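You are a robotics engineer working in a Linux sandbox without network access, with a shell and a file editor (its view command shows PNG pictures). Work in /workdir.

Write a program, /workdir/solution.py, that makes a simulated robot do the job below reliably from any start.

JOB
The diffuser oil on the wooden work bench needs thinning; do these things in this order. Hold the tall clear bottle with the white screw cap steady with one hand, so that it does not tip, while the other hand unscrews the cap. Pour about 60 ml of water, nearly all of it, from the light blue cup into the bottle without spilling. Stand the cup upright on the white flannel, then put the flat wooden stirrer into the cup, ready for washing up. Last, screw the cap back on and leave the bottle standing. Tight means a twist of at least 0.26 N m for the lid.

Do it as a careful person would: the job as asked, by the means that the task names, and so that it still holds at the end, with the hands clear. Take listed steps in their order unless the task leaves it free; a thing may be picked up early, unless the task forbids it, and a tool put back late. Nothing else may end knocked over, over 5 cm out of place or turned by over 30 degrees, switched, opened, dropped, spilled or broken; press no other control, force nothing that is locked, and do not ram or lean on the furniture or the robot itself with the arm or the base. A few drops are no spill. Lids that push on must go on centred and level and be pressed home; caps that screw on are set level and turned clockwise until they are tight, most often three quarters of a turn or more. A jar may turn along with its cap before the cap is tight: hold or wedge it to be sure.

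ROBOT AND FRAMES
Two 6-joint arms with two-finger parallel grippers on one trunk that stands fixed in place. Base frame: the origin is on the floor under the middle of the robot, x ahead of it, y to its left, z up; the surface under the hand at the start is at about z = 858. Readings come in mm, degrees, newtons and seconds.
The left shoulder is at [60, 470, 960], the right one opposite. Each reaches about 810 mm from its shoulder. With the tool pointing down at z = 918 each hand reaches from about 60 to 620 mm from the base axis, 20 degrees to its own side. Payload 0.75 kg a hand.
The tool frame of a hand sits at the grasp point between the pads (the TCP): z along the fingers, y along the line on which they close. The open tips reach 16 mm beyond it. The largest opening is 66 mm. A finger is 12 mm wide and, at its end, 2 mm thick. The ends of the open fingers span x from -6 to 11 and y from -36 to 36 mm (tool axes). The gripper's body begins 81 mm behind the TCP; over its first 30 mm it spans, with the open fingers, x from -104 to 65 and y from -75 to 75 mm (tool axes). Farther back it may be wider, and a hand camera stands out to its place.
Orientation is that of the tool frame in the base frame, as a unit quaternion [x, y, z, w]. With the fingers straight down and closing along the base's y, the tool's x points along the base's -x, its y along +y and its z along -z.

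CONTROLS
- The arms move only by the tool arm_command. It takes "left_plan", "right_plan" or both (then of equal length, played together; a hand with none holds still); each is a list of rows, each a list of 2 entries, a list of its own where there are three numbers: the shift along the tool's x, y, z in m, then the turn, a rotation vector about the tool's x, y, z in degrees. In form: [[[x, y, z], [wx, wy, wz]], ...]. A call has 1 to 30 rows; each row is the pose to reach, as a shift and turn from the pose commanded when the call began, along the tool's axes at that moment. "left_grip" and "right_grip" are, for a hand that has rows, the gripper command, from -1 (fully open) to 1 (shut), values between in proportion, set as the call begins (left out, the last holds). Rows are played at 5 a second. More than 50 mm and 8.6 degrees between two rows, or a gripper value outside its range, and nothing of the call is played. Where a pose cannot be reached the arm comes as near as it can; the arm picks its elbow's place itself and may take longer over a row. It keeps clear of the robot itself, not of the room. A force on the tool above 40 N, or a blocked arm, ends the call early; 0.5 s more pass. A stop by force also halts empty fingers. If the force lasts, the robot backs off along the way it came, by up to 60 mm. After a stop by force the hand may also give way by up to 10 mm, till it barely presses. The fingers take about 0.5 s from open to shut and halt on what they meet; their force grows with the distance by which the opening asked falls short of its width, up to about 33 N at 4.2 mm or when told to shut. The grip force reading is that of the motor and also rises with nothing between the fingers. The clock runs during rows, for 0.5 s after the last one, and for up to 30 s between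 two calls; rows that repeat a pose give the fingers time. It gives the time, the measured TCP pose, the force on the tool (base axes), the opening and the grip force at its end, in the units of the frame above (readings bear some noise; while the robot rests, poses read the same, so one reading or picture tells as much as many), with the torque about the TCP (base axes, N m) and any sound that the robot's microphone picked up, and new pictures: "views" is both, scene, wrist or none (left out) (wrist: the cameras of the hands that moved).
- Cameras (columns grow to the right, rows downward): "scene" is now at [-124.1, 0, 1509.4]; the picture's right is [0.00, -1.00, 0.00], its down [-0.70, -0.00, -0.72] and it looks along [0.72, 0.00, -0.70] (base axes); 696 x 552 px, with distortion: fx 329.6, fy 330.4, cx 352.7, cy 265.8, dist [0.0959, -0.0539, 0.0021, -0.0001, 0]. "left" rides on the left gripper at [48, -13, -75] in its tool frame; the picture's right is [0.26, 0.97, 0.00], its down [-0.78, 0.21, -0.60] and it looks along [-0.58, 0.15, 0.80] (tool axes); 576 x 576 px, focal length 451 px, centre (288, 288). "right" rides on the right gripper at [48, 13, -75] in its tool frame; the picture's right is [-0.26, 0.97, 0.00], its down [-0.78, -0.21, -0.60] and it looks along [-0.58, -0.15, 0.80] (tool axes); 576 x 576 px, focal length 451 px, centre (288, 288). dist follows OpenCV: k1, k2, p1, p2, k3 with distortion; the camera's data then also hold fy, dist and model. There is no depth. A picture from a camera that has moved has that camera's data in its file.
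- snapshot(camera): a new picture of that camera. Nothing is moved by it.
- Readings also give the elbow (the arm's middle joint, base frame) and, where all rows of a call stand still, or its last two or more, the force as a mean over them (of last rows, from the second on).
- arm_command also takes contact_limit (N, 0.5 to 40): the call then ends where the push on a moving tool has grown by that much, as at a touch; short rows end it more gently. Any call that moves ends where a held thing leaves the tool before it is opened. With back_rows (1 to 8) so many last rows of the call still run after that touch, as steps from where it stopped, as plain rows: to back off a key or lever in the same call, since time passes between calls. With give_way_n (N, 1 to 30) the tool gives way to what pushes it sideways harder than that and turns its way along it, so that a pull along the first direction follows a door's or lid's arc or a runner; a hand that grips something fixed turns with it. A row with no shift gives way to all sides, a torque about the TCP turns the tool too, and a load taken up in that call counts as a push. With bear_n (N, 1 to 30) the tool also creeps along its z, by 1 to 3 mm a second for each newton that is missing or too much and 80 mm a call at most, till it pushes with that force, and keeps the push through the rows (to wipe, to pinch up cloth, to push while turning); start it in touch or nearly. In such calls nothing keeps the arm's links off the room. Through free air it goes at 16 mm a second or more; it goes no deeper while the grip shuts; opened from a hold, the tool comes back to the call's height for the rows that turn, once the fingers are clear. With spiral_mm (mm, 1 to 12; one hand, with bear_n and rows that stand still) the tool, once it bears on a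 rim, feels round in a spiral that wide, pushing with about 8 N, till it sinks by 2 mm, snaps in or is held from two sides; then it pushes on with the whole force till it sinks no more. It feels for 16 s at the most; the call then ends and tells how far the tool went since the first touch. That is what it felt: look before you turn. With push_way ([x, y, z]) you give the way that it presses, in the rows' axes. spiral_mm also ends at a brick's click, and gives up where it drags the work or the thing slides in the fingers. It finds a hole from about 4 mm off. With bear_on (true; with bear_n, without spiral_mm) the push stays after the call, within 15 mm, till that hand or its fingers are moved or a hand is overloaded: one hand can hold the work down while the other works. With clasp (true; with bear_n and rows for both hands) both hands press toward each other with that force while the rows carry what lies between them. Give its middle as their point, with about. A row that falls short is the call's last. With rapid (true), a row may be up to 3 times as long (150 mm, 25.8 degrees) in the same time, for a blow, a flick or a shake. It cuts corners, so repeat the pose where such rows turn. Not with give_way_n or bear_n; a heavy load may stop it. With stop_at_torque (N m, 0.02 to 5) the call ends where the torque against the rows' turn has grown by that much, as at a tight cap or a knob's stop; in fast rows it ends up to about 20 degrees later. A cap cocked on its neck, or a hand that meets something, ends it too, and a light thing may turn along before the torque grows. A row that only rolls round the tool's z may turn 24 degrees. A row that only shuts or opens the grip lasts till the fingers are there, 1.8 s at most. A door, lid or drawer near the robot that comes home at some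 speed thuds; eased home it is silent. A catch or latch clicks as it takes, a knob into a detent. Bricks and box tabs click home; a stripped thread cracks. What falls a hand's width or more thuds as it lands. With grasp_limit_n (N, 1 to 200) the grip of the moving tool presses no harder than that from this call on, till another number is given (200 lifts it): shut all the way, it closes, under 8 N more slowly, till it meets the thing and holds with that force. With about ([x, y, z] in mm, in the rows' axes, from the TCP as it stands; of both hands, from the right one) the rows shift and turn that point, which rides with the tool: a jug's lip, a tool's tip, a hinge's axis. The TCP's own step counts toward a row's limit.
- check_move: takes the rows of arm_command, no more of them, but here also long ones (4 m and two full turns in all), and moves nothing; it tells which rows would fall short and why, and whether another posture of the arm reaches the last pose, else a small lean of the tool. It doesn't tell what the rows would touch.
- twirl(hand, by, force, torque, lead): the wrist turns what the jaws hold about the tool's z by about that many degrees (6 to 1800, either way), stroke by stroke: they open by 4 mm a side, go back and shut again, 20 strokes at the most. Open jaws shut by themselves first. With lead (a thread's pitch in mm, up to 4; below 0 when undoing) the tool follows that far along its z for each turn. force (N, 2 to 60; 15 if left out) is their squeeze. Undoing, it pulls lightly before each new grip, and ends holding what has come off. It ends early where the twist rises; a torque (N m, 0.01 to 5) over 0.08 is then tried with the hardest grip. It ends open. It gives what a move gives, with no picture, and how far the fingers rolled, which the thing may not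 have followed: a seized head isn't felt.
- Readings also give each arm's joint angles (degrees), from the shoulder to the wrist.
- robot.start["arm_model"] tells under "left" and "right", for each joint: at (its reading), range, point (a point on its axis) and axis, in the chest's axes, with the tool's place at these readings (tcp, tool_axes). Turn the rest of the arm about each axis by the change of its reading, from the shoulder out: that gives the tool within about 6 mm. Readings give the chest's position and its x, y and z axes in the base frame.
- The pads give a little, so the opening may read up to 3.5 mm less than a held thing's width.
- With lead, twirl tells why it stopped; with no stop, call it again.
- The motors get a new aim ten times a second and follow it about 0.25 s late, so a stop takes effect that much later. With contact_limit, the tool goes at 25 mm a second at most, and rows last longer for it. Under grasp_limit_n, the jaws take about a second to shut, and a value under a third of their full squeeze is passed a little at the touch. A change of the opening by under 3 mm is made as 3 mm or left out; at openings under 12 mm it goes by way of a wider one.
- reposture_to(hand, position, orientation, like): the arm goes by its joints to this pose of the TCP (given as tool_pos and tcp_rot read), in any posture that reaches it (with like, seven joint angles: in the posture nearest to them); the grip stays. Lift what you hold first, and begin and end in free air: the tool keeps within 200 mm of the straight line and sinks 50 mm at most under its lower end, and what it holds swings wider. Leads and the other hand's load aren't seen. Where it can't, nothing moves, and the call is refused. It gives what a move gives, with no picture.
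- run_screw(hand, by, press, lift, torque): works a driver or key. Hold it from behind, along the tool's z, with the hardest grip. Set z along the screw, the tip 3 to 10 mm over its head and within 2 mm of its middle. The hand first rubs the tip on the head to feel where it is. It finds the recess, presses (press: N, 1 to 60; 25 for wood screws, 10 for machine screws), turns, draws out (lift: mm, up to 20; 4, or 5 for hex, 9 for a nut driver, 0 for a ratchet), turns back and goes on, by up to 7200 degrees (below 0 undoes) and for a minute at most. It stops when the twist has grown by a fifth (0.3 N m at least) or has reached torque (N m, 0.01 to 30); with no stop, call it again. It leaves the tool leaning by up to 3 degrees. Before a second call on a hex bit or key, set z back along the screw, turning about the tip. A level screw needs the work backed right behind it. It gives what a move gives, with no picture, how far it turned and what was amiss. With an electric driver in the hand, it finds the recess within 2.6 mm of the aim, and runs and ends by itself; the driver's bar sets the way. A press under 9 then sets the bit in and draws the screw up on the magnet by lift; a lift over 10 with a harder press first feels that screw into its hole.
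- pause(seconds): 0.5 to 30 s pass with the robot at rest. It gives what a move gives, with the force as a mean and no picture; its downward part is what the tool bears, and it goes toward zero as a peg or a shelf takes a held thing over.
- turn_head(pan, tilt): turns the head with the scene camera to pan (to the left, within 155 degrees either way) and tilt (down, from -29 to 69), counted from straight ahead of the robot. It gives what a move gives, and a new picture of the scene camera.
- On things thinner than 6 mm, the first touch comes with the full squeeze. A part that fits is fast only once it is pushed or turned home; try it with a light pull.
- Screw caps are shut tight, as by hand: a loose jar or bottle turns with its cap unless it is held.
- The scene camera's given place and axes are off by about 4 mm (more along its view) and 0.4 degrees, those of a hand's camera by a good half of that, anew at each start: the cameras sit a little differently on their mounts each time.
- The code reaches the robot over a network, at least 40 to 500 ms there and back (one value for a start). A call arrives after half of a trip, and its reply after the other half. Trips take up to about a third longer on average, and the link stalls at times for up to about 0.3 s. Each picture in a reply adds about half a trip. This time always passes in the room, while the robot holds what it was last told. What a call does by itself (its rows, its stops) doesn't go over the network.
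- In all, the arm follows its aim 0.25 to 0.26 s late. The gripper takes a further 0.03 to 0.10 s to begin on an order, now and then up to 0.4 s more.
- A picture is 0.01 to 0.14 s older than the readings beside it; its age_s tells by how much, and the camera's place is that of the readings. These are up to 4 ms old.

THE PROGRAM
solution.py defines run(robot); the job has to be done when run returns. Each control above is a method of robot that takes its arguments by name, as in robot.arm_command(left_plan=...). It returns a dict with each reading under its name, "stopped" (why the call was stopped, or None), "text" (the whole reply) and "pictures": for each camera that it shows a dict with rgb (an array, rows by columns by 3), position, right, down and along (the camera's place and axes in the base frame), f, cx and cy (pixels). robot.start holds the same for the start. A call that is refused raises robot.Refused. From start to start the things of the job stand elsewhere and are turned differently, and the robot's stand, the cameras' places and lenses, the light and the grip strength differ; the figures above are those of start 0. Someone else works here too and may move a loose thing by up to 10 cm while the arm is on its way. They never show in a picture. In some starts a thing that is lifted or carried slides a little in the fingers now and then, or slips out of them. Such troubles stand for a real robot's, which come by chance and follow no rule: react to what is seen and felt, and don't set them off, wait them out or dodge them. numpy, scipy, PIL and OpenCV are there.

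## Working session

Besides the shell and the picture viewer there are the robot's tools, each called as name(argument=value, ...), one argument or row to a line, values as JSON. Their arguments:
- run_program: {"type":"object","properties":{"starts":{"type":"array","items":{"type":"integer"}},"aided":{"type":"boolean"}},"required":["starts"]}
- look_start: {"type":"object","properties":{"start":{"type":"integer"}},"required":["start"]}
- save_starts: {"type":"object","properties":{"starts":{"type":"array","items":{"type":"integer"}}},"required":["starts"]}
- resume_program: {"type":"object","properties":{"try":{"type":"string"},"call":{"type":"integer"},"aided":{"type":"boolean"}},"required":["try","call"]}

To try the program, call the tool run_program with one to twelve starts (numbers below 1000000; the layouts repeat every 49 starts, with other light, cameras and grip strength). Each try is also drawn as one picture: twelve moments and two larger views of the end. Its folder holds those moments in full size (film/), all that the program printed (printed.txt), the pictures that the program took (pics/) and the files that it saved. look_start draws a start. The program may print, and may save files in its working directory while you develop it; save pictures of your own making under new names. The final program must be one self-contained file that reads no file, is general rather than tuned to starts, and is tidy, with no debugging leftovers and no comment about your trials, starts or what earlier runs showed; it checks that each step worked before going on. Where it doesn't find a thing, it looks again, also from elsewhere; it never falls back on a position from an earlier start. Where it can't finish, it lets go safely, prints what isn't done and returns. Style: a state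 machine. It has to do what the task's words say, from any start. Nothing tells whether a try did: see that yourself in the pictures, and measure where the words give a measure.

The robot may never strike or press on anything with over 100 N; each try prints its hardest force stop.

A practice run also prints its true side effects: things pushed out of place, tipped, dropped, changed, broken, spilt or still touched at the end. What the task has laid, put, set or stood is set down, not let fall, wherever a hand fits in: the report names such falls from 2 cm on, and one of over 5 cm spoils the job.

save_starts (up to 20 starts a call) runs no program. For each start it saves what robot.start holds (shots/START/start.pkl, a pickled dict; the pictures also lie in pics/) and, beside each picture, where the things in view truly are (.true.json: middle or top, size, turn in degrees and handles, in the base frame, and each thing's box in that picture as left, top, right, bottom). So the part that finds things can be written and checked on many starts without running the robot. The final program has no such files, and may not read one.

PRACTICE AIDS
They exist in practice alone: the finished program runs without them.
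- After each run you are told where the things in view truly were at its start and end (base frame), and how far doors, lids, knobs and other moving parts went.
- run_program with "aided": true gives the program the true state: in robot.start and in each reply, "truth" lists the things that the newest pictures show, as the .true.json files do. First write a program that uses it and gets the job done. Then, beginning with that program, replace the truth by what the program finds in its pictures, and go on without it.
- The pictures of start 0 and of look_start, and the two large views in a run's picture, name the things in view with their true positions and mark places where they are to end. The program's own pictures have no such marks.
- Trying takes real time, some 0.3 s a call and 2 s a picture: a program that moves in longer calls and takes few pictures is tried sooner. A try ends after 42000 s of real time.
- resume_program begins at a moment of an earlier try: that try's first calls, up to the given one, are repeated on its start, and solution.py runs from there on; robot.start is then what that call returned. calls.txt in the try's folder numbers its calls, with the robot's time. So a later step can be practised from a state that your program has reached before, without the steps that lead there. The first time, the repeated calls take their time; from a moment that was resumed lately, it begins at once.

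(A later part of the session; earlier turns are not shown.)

View /workdir/m0.png

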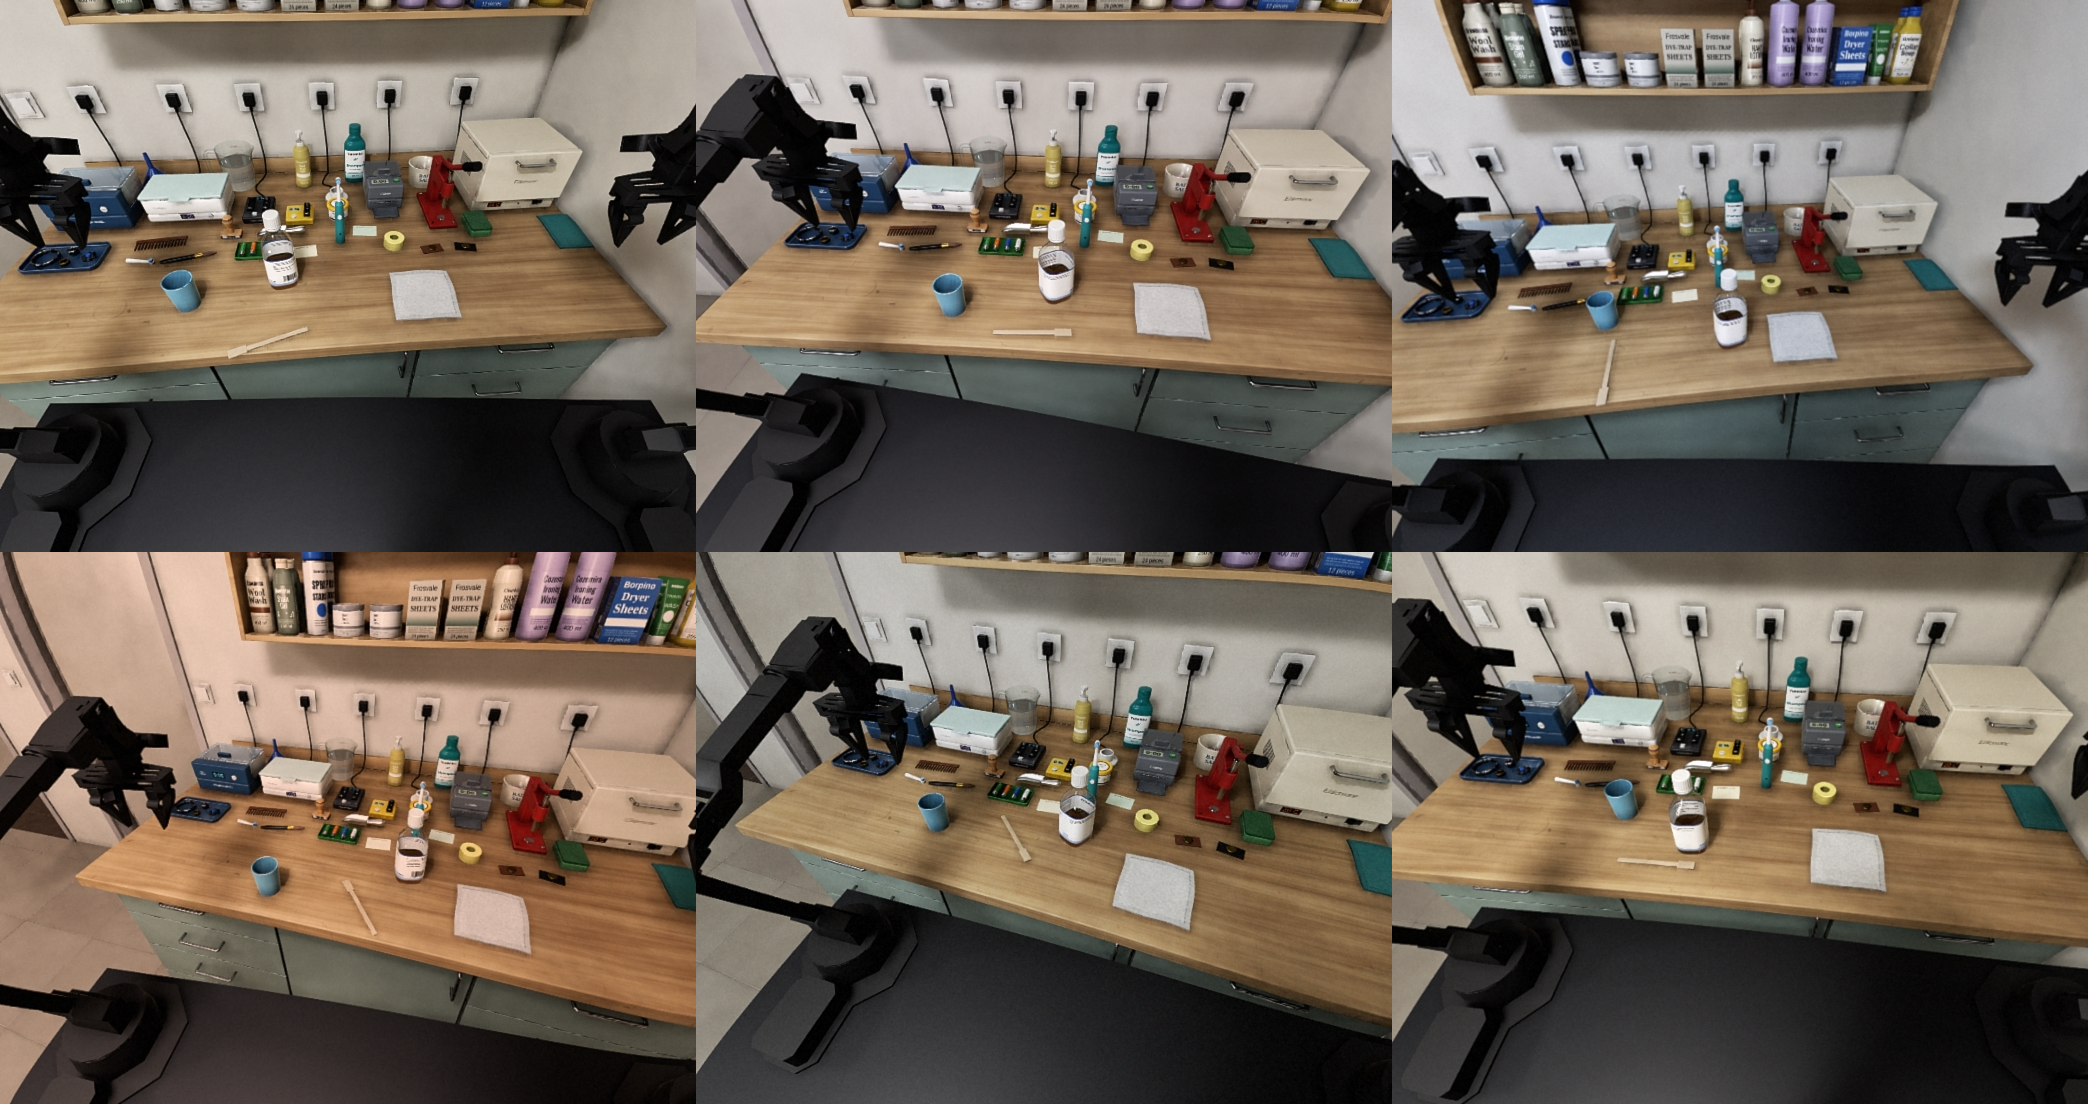

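View /workdir/m2.png

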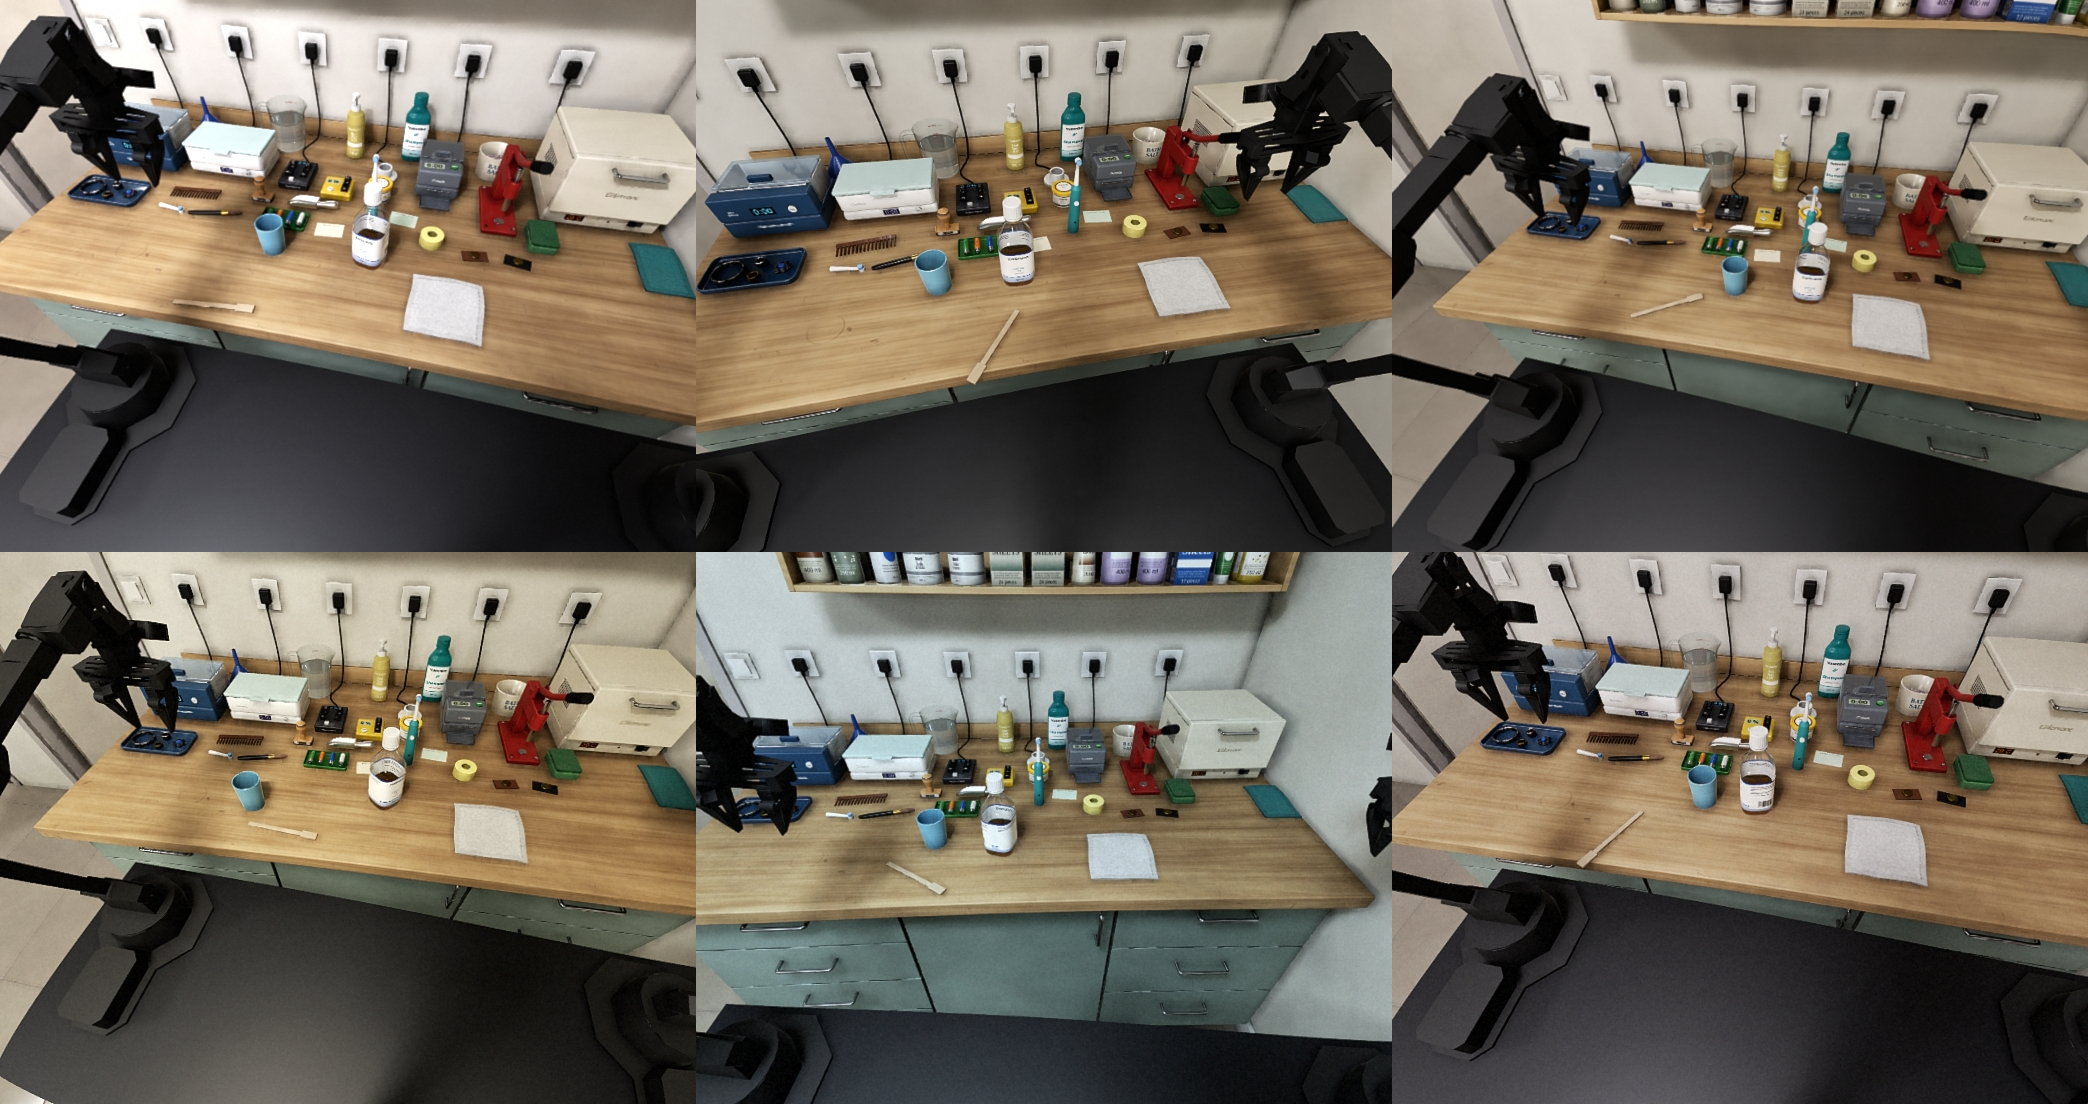

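```bash
cd /workdir && python3 -c "
import json
from PIL import Image
im=Image.new('RGB',(2000,1000))
for s in range(10):
    d=json.load(open(f'shots/{s}/pics/000_scene.true.json'))
    T={t['name']:t for t in d['things']}
    b=T['diffuser oil bottle']['box']
    cx=(b[0]+b[2])//2; cy=(b[1]+b[3])//2-8
    c=Image.open(f'shots/{s}/pics/000_scene.png').crop((cx-40,cy-50,cx+40,cy+50)).resize((400,500),Image.LANCZOS)
    im.paste(c,((s%5)*400,(s//5)*500))
im.save('c.png')
import pickle
for s in range(40):
    d=pickle.load(open(f'shots/{s}/start.pkl','rb'))
    p=d['pictures']['scene']
    print(s,d['head pan, tilt'],p['position'],p['f'],p['fy'],p['cx'],p['cy'],p['dist'][:2],d['left_tool_pos'],d['right_tool_pos'],d['pictures']['left']['f'],d['pictures']['left']['position'],d['chest position'])
"
```

```text
0 [0.0, 44.1] [-124.1    0.  1509.4] 329.6 330.4 352.7 265.8 [ 0.0959 -0.0539] [300.3, 469.1, 1157.8] [300.3, -469.7, 1158.1] 451.3 [ 252.8  457.3 1233.3] [0.1, 0.1, 960.0]
1 [10.4, 42.9] [-124.5   15.1 1511.2] 344.8 345.7 352.7 265.8 [ 0.0959 -0.0539] [300.2, 470.4, 1157.1] [300.0, -469.6, 1157.4] 451.3 [ 253.1  457.9 1232.6] [-0.1, -0.1, 960.2]
2 [0.3, 35.7] [-1.183e+02  5.000e-01  1.522e+03] 318.4 319.1 352.7 265.8 [ 0.0959 -0.0539] [300.4, 470.5, 1157.6] [300.0, -470.2, 1157.5] 451.3 [ 253.1  458.8 1233.2] [0.1, 0.0, 960.1]
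3 [9.3, 36.5] [-119.9   14.2 1520.8] 319.7 320.5 352.7 265.8 [ 0.0959 -0.0539] [300.1, 470.2, 1157.8] [300.4, -469.8, 1157.3] 451.3 [ 252.8  458.3 1233.3] [0.1, 0.0, 960.1]
4 [16.2, 44.7] [-127.9   23.1 1508.6] 325.1 325.9 352.7 265.8 [ 0.0959 -0.0539] [300.2, 470.4, 1157.5] [300.1, -469.9, 1157.2] 451.3 [ 252.8  458.7 1233.3] [-0.2, 0.2, 960.1]
5 [6.1, 47.3] [-127.1    8.6 1504.9] 336.0 336.8 352.7 265.8 [ 0.0959 -0.0539] [299.9, 469.8, 1157.3] [300.2, -470.0, 1157.9] 451.3 [ 252.5  457.7 1233. ] [-0.1, -0.1, 959.8]
6 [2.8, 38.7] [-120.2    4.2 1517.5] 317.2 318.0 352.7 265.8 [ 0.0959 -0.0539] [299.8, 470.4, 1157.2] [300.2, -469.8, 1158.1] 451.3 [ 252.5  458.6 1232.8] [-0.2, -0.1, 960.1]
7 [1.5, 44.2] [-124.1    2.1 1509.4] 318.0 318.8 352.7 265.8 [ 0.0959 -0.0539] [300.1, 470.2, 1158.1] [300.6, -470.5, 1157.5] 451.3 [ 252.6  458.4 1233.3] [-0.0, -0.2, 960.0]
8 [8.8, 44.6] [-124.    12.8 1507.4] 323.6 324.3 352.7 265.8 [ 0.0959 -0.0539] [300.2, 469.7, 1158.0] [300.6, -470.1, 1157.2] 451.3 [ 252.9  457.8 1233.3] [-0.1, 0.1, 960.0]
9 [10.7, 41.4] [-123.5   15.9 1513.4] 327.9 328.7 352.7 265.8 [ 0.0959 -0.0539] [300.0, 469.8, 1157.8] [300.5, -470.9, 1157.6] 451.3 [ 252.7  457.7 1233.7] [-0.1, -0.0, 960.0]
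10 [0.0, 37.0] [-119.1   -0.  1520. ] 339.5 340.3 352.7 265.8 [ 0.0959 -0.0539] [299.7, 470.5, 1157.4] [300.2, -470.0, 1157.4] 451.3 [ 252.7  458.9 1233. ] [-0.0, -0.1, 960.1]
11 [-9.1, 48.0] [-128.3  -12.6 1504. ] 350.0 350.9 352.7 265.8 [ 0.0959 -0.0539] [300.2, 470.4, 1157.6] [300.5, -470.3, 1157.1] 451.3 [ 252.6  458.7 1233.2] [-0.1, -0.1, 960.0]
12 [11.7, 48.0] [-129.    16.2 1504. ] 352.3 353.1 352.7 265.8 [ 0.0959 -0.0539] [300.1, 470.5, 1157.6] [300.4, -470.5, 1157.6] 451.3 [ 252.9  458.8 1233.1] [-0.1, -0.1, 960.0]
13 [-11.0, 46.6] [-127.6  -15.4 1505.9] 356.7 357.5 352.7 265.8 [ 0.0959 -0.0539] [300.4, 469.7, 1156.9] [300.3, -469.5, 1157.2] 451.3 [ 253.2  457.8 1232.4] [-0.1, 0.2, 959.9]
14 [14.3, 43.7] [-126.3   20.5 1510.1] 337.5 338.3 352.7 265.8 [ 0.0959 -0.0539] [300.2, 469.8, 1157.6] [300.3, -470.3, 1158.0] 451.3 [ 252.7  457.7 1233.2] [0.0, -0.0, 960.0]
15 [11.3, 50.9] [-131.5   15.  1499.9] 316.2 316.9 352.7 265.8 [ 0.0959 -0.0539] [299.9, 470.3, 1157.4] [300.2, -469.9, 1157.8] 451.3 [ 252.7  458.5 1232.9] [0.0, -0.1, 960.0]
16 [3.3, 38.9] [-120.4    5.1 1517.2] 365.8 366.7 352.7 265.8 [ 0.0959 -0.0539] [300.2, 470.0, 1157.7] [300.4, -470.6, 1158.3] 451.3 [ 253.   457.8 1233.2] [0.0, 0.1, 960.1]
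17 [11.2, 50.0] [-130.7   15.1 1501.2] 352.0 352.8 352.7 265.8 [ 0.0959 -0.0539] [300.1, 470.4, 1157.5] [300.3, -469.8, 1158.3] 451.3 [ 252.9  458.7 1233. ] [0.1, -0.3, 960.0]
18 [0.3, 40.9] [-1.2170e+02  5.0000e-01  1.5141e+03] 362.0 362.8 352.7 265.8 [ 0.0959 -0.0539] [300.2, 469.7, 1156.9] [300.3, -470.4, 1158.0] 451.3 [ 252.9  458.1 1232.6] [0.0, 0.0, 960.0]
19 [-13.7, 38.2] [-122.3  -20.7 1518.3] 322.6 323.4 352.7 265.8 [ 0.0959 -0.0539] [299.5, 469.7, 1157.5] [299.7, -469.6, 1157.4] 451.3 [ 252.4  457.9 1232.9] [0.0, -0.1, 960.0]
20 [3.5, 48.9] [-128.3    4.8 1502.7] 318.1 318.8 352.7 265.8 [ 0.0959 -0.0539] [300.0, 469.8, 1157.5] [300.3, -470.4, 1157.4] 451.3 [ 252.7  457.7 1233.2] [0.0, 0.0, 960.1]
21 [-0.2, 49.2] [-1.2840e+02 -3.0000e-01  1.5023e+03] 318.3 319.0 352.7 265.8 [ 0.0959 -0.0539] [299.9, 470.7, 1158.0] [300.0, -469.9, 1157.5] 451.3 [ 252.8  458.7 1233.5] [-0.1, -0.0, 960.0]
22 [-4.3, 50.5] [-129.9   -5.8 1500.5] 317.3 318.0 352.7 265.8 [ 0.0959 -0.0539] [300.2, 470.4, 1157.5] [299.9, -470.2, 1158.2] 451.3 [ 252.8  458.6 1232.9] [-0.1, 0.2, 959.9]
23 [8.8, 38.2] [-120.8   13.3 1518.2] 316.0 316.8 352.7 265.8 [ 0.0959 -0.0539] [300.0, 469.4, 1157.3] [299.8, -469.6, 1158.0] 451.3 [ 252.9  458.1 1232.6] [0.1, 0.1, 960.1]
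24 [17.0, 42.1] [-126.2   24.8 1512.4] 317.9 318.6 352.7 265.8 [ 0.0959 -0.0539] [300.3, 471.0, 1157.6] [300.2, -470.6, 1157.2] 451.3 [ 252.9  458.8 1233.1] [0.1, -0.0, 960.2]
25 [-3.3, 48.5] [-128.    -4.5 1503.2] 318.7 319.4 352.7 265.8 [ 0.0959 -0.0539] [299.9, 469.7, 1157.4] [300.4, -470.5, 1157.0] 451.3 [ 252.8  457.6 1232.9] [0.3, -0.0, 960.0]
26 [11.8, 42.9] [-125.    17.1 1511.2] 328.5 329.3 352.7 265.8 [ 0.0959 -0.0539] [299.9, 469.7, 1158.3] [299.7, -470.0, 1157.7] 451.3 [ 252.6  457.7 1233.6] [0.1, -0.1, 959.9]
27 [-5.3, 39.5] [-121.1   -8.1 1516.2] 351.1 351.9 352.7 265.8 [ 0.0959 -0.0539] [300.5, 470.4, 1157.4] [300.4, -470.2, 1157.7] 451.3 [ 253.1  458.2 1233. ] [0.1, 0.2, 959.8]
28 [0.3, 44.5] [-1.2440e+02  4.0000e-01  1.5089e+03] 342.1 342.9 352.7 265.8 [ 0.0959 -0.0539] [299.9, 469.8, 1157.3] [300.1, -469.8, 1157.4] 451.3 [ 252.7  457.5 1232.9] [-0.2, 0.2, 960.0]
29 [18.6, 49.8] [-133.1   25.  1501.5] 358.5 359.3 352.7 265.8 [ 0.0959 -0.0539] [299.9, 469.9, 1157.2] [300.1, -470.4, 1158.2] 451.3 [ 252.7  457.8 1232.7] [-0.1, 0.0, 959.9]
30 [0.3, 40.4] [-1.213e+02  5.000e-01  1.515e+03] 328.5 329.3 352.7 265.8 [ 0.0959 -0.0539] [300.4, 469.4, 1157.5] [299.8, -470.0, 1157.8] 451.3 [ 252.7  457.3 1233.1] [-0.1, 0.1, 960.0]
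31 [-0.4, 39.8] [-1.2100e+02 -6.0000e-01  1.5157e+03] 338.5 339.3 352.7 265.8 [ 0.0959 -0.0539] [300.3, 470.1, 1157.4] [300.4, -470.0, 1157.9] 451.3 [ 253.2  457.8 1233.1] [0.0, 0.0, 960.0]
32 [5.2, 40.5] [-121.7    7.8 1514.8] 361.9 362.7 352.7 265.8 [ 0.0959 -0.0539] [299.6, 470.8, 1157.1] [300.2, -470.4, 1157.3] 451.3 [ 252.8  458.6 1232.9] [-0.0, -0.1, 959.9]
33 [4.9, 37.6] [-119.8    7.5 1519.1] 364.5 365.4 352.7 265.8 [ 0.0959 -0.0539] [300.4, 470.2, 1157.1] [300.2, -469.6, 1157.6] 451.3 [ 253.1  458.5 1232.7] [0.1, -0.1, 960.0]
34 [-9.9, 38.4] [-121.3  -14.9 1518. ] 336.1 336.9 352.7 265.8 [ 0.0959 -0.0539] [300.3, 470.4, 1157.9] [300.1, -469.5, 1158.0] 451.3 [ 252.8  458.5 1233.5] [0.0, 0.0, 960.1]
35 [-7.6, 42.5] [-123.6  -11.1 1511.8] 328.8 329.6 352.7 265.8 [ 0.0959 -0.0539] [300.2, 469.4, 1157.7] [300.3, -470.0, 1157.2] 451.3 [ 252.8  457.6 1233.2] [-0.1, -0.1, 960.2]
36 [10.9, 48.7] [-129.4   14.9 1503. ] 325.0 325.8 352.7 265.8 [ 0.0959 -0.0539] [300.3, 470.4, 1157.6] [300.2, -469.5, 1157.7] 451.3 [ 252.9  458.6 1233.1] [0.1, -0.1, 959.9]
37 [-15.8, 40.9] [-124.9  -23.3 1514.2] 330.8 331.6 352.7 265.8 [ 0.0959 -0.0539] [300.0, 469.9, 1157.5] [300.2, -469.7, 1157.1] 451.3 [ 252.6  457.8 1233. ] [-0.0, 0.1, 960.0]
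38 [-1.2, 42.8] [-123.1   -1.8 1511.3] 319.3 320.1 352.7 265.8 [ 0.0959 -0.0539] [299.9, 469.9, 1156.9] [300.1, -469.8, 1158.0] 451.3 [ 252.8  457.8 1232.7] [-0.1, -0.0, 960.0]
39 [16.4, 39.9] [-124.5   24.4 1515.7] 318.6 319.4 352.7 265.8 [ 0.0959 -0.0539] [300.3, 470.0, 1157.1] [300.7, -470.1, 1158.2] 451.3 [ 253.   457.7 1232.8] [0.1, -0.1, 960.1]
```

View /workdir/c.png

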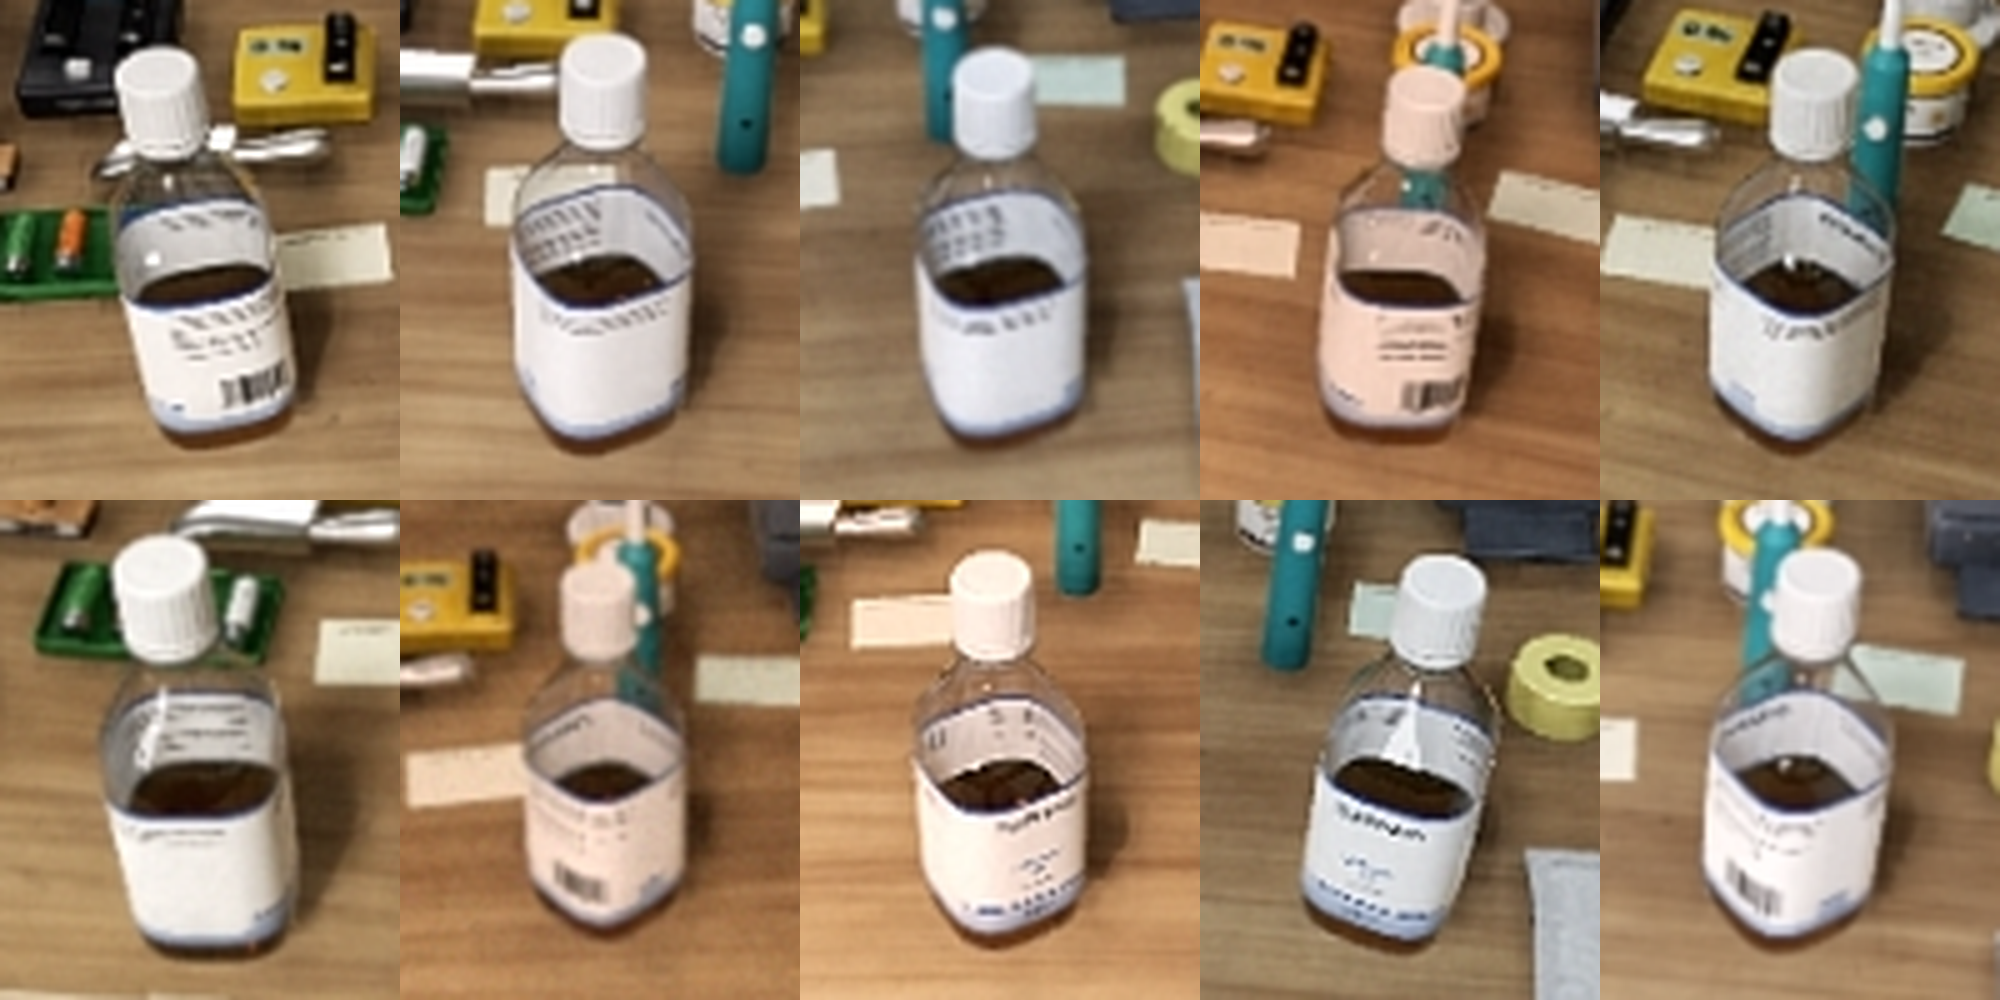

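```bash
mkdir -p /workdir/dev && cd /workdir/dev && cat > kin.py <<'E'
import numpy as np
from scipy.spatial.transform import Rotation as Rot

L_UP, UP_BEND, L_FORE, L_HAND = 305.9, np.radians(11.25), 300.0, 199.7
SIDE = {"left": 1.0, "right": -1.0}
LOW = np.radians([-175, -104, 2, -175, -105, -175])
HIGH = np.radians([175, 70, 178, 175, 126, 175])

def rx(a):
    c, s = np.cos(a), np.sin(a)
    return np.array([[1, 0, 0], [0, c, -s], [0, s, c]])
def ry(a):
    c, s = np.cos(a), np.sin(a)
    return np.array([[c, 0, s], [0, 1, 0], [-s, 0, c]])
def rz(a):
    c, s = np.cos(a), np.sin(a)
    return np.array([[c, -s, 0], [s, c, 0], [0, 0, 1]])
def shoulder(hand):
    return np.array([60.0, 470.0 * SIDE[hand], 960.0])

def fk(hand, q, full=False):
    s = -SIDE[hand]
    r1 = rz(s * q[0])
    elbow = shoulder(hand) + (r1 @ ry(q[1] + UP_BEND))[:, 2] * L_UP
    r3 = r1 @ ry(q[1] + q[2])
    wrist = elbow + r3[:, 2] * L_FORE
    r4 = r3 @ rz(s * q[3])
    r = r4 @ ry(q[4]) @ rz(s * q[5])
    p = wrist + r[:, 2] * L_HAND
    if full:
        axes = np.array([[0, 0, s], r1[:, 1], r1[:, 1], s * r3[:, 2], r4[:, 1], s * r[:, 2]])
        pts = np.array([shoulder(hand), shoulder(hand), elbow, wrist, wrist, wrist])
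        return p, r, axes, pts
    return p, r

def ik(hand, p, r):
    s = -SIDE[hand]
    w = p - r[:, 2] * L_HAND - shoulder(hand)
    d = np.linalg.norm(w)
    c = (d * d - L_UP ** 2 - L_FORE ** 2) / (2 * L_UP * L_FORE)
    if abs(c) >= 1: return []
    bend = np.arccos(c)
    a1 = np.arctan2(w[1], w[0])
    up = np.arctan2(np.hypot(w[0], w[1]), w[2]) - np.arctan2(L_FORE * np.sin(bend), L_UP + L_FORE * c)
    m = (rz(a1) @ ry(up + bend)).T @ r
    out = []
    for f in (1, -1):
        q = np.array([s * a1, up - UP_BEND, bend + UP_BEND, s * np.arctan2(f * m[1, 2], f * m[0, 2]),
                      f * np.arccos(np.clip(m[2, 2], -1, 1)), s * np.arctan2(f * m[2, 1], -f * m[2, 0])])
        if np.all(q > LOW) and np.all(q < HIGH): out.append(q)
    return out

def tool_rot(az, pitch, roll=0.0):
    """az: heading of fingers; pitch below level (90 = down); roll about the tool z (0: camera under / behind)"""
    return rz(np.radians(az)) @ ry(np.radians(90 + pitch)) @ rz(np.radians(roll))
def joints(reply, hand):
    return np.radians(np.delete(np.array(reply[hand + "_joint angles"], float), 2))
def pose(reply, hand):
    return np.array(reply[hand + "_tool_pos"], float), Rot.from_quat(reply[hand + "_tcp_rot"]).as_matrix()
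E
cat > exp1.py <<'E'
import pickle, time
def run(robot):
    log=[('start',None,robot.start)]
    cmd={h:pose(robot.start,h) for h in SIDE}
    qc={h:joints(robot.start,h) for h in SIDE}
    r=robot.pause(seconds=1); print(r['text']); log.append(('pause',None,r))
    def go(t,views='wrist'):
        qs={}
        for h,(p,R) in t.items():
            s=ik(h,np.array(p,float),R)
            if not s: print('no ik',h,p); continue
            qs[h]=min(s,key=lambda q:abs(q-qc[h]).sum())
        n=int(max(np.degrees(abs(qs[h]-qc[h]).sum())/5 for h in qs))+2
        for a in range(0,n,30):
            kw={}
            for h in qs:
                rows=[]
                for i in range(a+1,min(a+30,n)+1):
                    p,R=fk(h,qc[h]+(qs[h]-qc[h])*i/n)
                    rows.append([(cmd[h][1].T@(p-cmd[h][0])/1000).tolist(),Rot.from_matrix(cmd[h][1].T@R).as_rotvec(degrees=True).tolist()])
                kw[h+'_plan']=rows; cmd[h]=(p,R)
            r=robot.arm_command(**kw)
            log.append(('move',dict(cmd),r))
            if r['stopped']: print(r['text'])
        qc.update(qs)
        r0=r
        r=robot.arm_command(left_plan=[[[0,0,0],[0,0,0]]]*2,right_plan=[[[0,0,0],[0,0,0]]]*2,views=views)
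        log.append(('look',dict(cmd),r))
        for h in qs:
            p,R=pose(r,h)
            print(h,np.round(cmd[h][0]),'dp0',np.round(pose(r0,h)[0]-cmd[h][0],1),'dp',np.round(p-cmd[h][0],1),'dq',np.round(np.degrees(joints(r,h)-qc[h]),1),'fk',np.round(fk(h,joints(r,h))[0]-p,1),'F',r[h+'_force'])
        return r
    rng=np.random.default_rng(1)
    for i in range(16):
        t={}
        for h in SIDE:
            for _ in range(100):
                p=np.array([rng.uniform(280,480),SIDE[h]*rng.uniform(170,520),rng.uniform(1130,1260)])
                az=np.degrees(np.arctan2(SIDE[h]*100-p[1],750-p[0]))+rng.uniform(-25,25)
                R=tool_rot(az,rng.uniform(65,110),rng.uniform(-35,35))
                if ik(h,p,R): break
            t[h]=(p,R)
        r=go(t)
    print(r['text']); print({k:v for k,v in r.items() if k not in('pictures','text')})
    go({h:(np.array([300,470*SIDE[h],1158]),tool_rot(0,90)) for h in SIDE})
    for pan,tilt in [(25,45),(-25,45),(0,60),(0,35)]:
        log.append(('head',None,robot.turn_head(pan=pan,tilt=tilt)))
    print(robot.check_move(left_plan=[[[0.5,0,0],[0,0,0]],[[-0.6,0,0],[0,0,0]]]))
    print([a for a in dir(robot) if not a.startswith('_')])
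    pickle.dump(log,open('log.pkl','wb'))
E
cat kin.py exp1.py > ../solution.py; python3 -c "
from kin import *
import pickle
for s in range(3):
  d=pickle.load(open(f'../shots/{s}/start.pkl','rb'))
  for h in SIDE:
    p,R=fk(h,joints(d,h)); print(p,pose(d,h)[0],np.round(np.degrees(ik(h,p,R)),1))
"
```

```text
[ 300.08126616  469.16195488 1157.88804994] [ 300.3  469.1 1157.8] [[ 2.000e-01 -1.930e+01  9.090e+01 -0.000e+00  1.089e+02  1.000e-01]]
[ 300.26760265 -470.0893989  1158.79979059] [ 300.3 -469.7 1158.1] [[-1.000e-01 -1.940e+01  9.080e+01  1.000e-01  1.088e+02  1.000e-01]]
[ 300.59171495  470.         1156.97146411] [ 300.2  470.4 1157.1] [[ -0.  -19.2  91.   -0.  108.8   0.2]]
[ 300.24720699 -469.34010681 1157.39216913] [ 300.  -469.6 1157.4] [[ 0.000e+00 -1.930e+01  9.100e+01  2.000e-01  1.088e+02  1.000e-01]]
[ 300.42737659  470.41962536 1157.46872534] [ 300.4  470.5 1157.6] [[-1.000e-01 -1.920e+01  9.090e+01  0.000e+00  1.089e+02 -2.000e-01]]
[ 300.24747822 -470.3299471  1157.39134902] [ 300.  -470.2 1157.5] [[ 0.000e+00 -1.930e+01  9.100e+01 -1.000e-01  1.088e+02 -2.000e-01]]
```

run_program(
  starts=[0],
  aided=true,
)

```text
start 0: the program ran to its end; ended at 139 s after 46 calls; force stops 0; side effects: none; picture: runs/003_start0/film.png
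truly, at the start (base frame, mm): diffuser oil bottle middle [488.0, 181.0, 964.0], turned -166.0 degrees; soaking beaker middle [410.0, 404.0, 901.0], turned -110.0 degrees; face flannel middle [435.0, -187.0, 861.0], its own corners [[351.0, -110.0, 861.0], [358.0, -267.0, 861.0], [515.0, -262.0, 861.0], [508.0, -105.0, 861.0]], 100% lying open; wooden stirrer middle [295.0, 185.0, 861.0], turned 111.0 degrees; lid middle [488.0, 181.0, 1059.0], turned -166.0 degrees; make-up brush middle [573.0, 460.0, 865.0], turned -74.0 degrees; spare brush head middle [559.0, 584.0, 865.0], turned -96.0 degrees; stud press lever middle [680.0, -296.0, 1085.0], turned to -0.0 degrees (shut 0.0, open 32.0); rechargeable battery middle [600.0, 313.0, 869.0], turned -86.0 degrees
truly, at the end (base frame, mm): diffuser oil bottle middle [488.0, 181.0, 964.0], turned -166.0 degrees; soaking beaker middle [410.0, 404.0, 901.0], turned -110.0 degrees; face flannel middle [435.0, -187.0, 861.0], its own corners [[351.0, -110.0, 861.0], [358.0, -267.0, 861.0], [515.0, -262.0, 861.0], [508.0, -105.0, 861.0]], 100% lying open; wooden stirrer middle [295.0, 185.0, 861.0], turned 111.0 degrees; lid middle [488.0, 181.0, 1059.0], turned -166.0 degrees; make-up brush middle [573.0, 460.0, 865.0], turned -74.0 degrees; spare brush head middle [559.0, 584.0, 865.0], turned -96.0 degrees; stud press lever middle [680.0, -296.0, 1085.0], turned to -0.0 degrees (shut 0.0, open 32.0); rechargeable battery middle [600.0, 313.0, 869.0], turned -86.0 degrees
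truly, parts that move: stud press lever turns from 0 (shut) to 32 (open) degrees: -0 at the start, -0 to -0 on the way, -0 at the end; stud press ram slides from 0 (shut) to 37 (open) mm: 0 at the start, 0 to 0 on the way, 0 at the end; hot towel cabinet door turns from 0 (shut) to 88 (open) degrees: 0 at the start, 0 to 0 on the way, 0 at the end; electric toothbrush power button slides from 0 (shut) to 3 (open) mm: -0 at the start, -0 to -0 on the way, -0 at the end; label printer print button slides from 0 (shut) to 3 (open) mm: -0 at the start, -0 to -0 on the way, -0 at the end; battery charger switch slides from 0 (shut) to 14 (open) mm: 0 at the start, 0 to 0 on the way, 0 at the end; ultraviolet steriliser start button slides from 0 (shut) to 3 (open) mm: -0 at the start, -0 to -0 on the way, -0 at the end
224.0, 869.0], 'size': [14.0, 50.0, 14.0], 'yaw': -86.0, 'tilt': 9, 'foot_top_z': [861.0, 877.0]}, {'name': 'leather tab', 'centre': [612.0, -241.0, 862.0], 'size': [62.0, 34.0, 9.0], 'yaw': -78.0, 'tilt': 0, 'foot_top_z': [858.0, 867.0]}]}
left [ 300.  470. 1158.] dp0 [ 3.8  0.3 -3.1] dp [ 3.4  0.7 -3.1] dq [-0.1  1.1 -0.3 -0.1  0.2 -0.5] fk [0.3 0.1 0.1] F [9.6, -1.1, 7.6]
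right [ 300. -470. 1158.] dp0 [ 5.   0.1 -3.6] dp [ 4.5 -0.1 -3.6] dq [-0.1  0.8 -0.   0.1 -0.5 -0.2] fk [0.1 0.  0.4] F [12.9, -0.7, 7.1]
{'stopped': None, 'text': 'left hand would fall short: row 1, 2 (row 1: joint 5 at its end (1 is at the shoulder); short by 291.0 mm and 0.0 degrees; no clear posture reaches the last pose from here)', 'left hand would fall short': 'row 1, 2 (row 1: joint 5 at its end (1 is at the shoulder); short by 291.0 mm and 0.0 degrees; no clear posture reaches the last pose from here)', 'truth': [{'name': 'diffuser oil bottle', 'centre': [488.0, 181.0, 964.0], 'size': [76.0, 76.0, 213.0], 'yaw': -166.0, 'tilt': 0, 'foot_top_z': [858.0, 1071.0]}, {'name': 'soaking beaker', 'centre': [410.0, 404.0, 901.0], 'size': [66.0, 64.0, 85.0], 'yaw': -110.0, 'tilt': 0, 'foot_top_z': [858.0, 943.0]}, {'name': 'face flannel', 'centre': [435.0, -187.0, 861.0], 'corners': [[508.0, -105.0, 861.0], [351.0, -110.0, 861.0], [358.0, -267.0, 861.0], [515.0, -262.0, 861.0]], 'top_z': 862.0, 'own_corners': [[351.0, -110.0, 861.0], [358.0, -267.0, 861.0], [515.0, -262.0, 861.0], [508.0, -105.0, 861.0]], 'lies_open': 1.0}, {'name': 'wooden stirrer', 'centre': [295.0, 185.0, 861.0], 'size': [180.0, 20.0, 6.0], 'yaw': 111.0, 'tilt': 0, 'foot_top_z': [857.0, 864.0]}, {'name': 'lid', 'centre': [488.0, 181.0, 1059.0], 'size': [38.0, 38.0, 30.0], 'yaw': -166.0, 'tilt': 0, 'foot_top_z': [1044.0, 1074.0]}, {'name': 'make-up brush', 'centre': [573.0, 460.0, 865.0], 'size': [146.0, 14.0, 14.0], 'yaw': -74.0, 'tilt': 9, 'foot_top_z': [857.0, 873.0]}, {'name': 'spare brush head', 'centre': [559.0, 584.0, 865.0], 'size': [76.0, 14.0, 16.0], 'yaw': -96.0, 'tilt': 1, 'foot_top_z': [856.0, 874.0]}, {'name': 'stud press lever', 'centre': [680.0, -296.0, 1085.0], 'handles': [[626.0, -300.0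, 1113.0]], 'moves': 'turns', 'axis': [0.08, -1.0, 0.0], 'pivot': [816.0, -286.0, 1028.0], 'now': -0.0, 'shut_open': [0.0, 32.0]}, {'name': 'rechargeable battery', 'centre': [600.0, 313.0, 869.0], 'size': [14.0, 50.0, 14.0], 'yaw': -86.0, 'tilt': 9, 'foot_top_z': [861.0, 877.0]}], 'pictures': {}}
['Refused', 'start']
```

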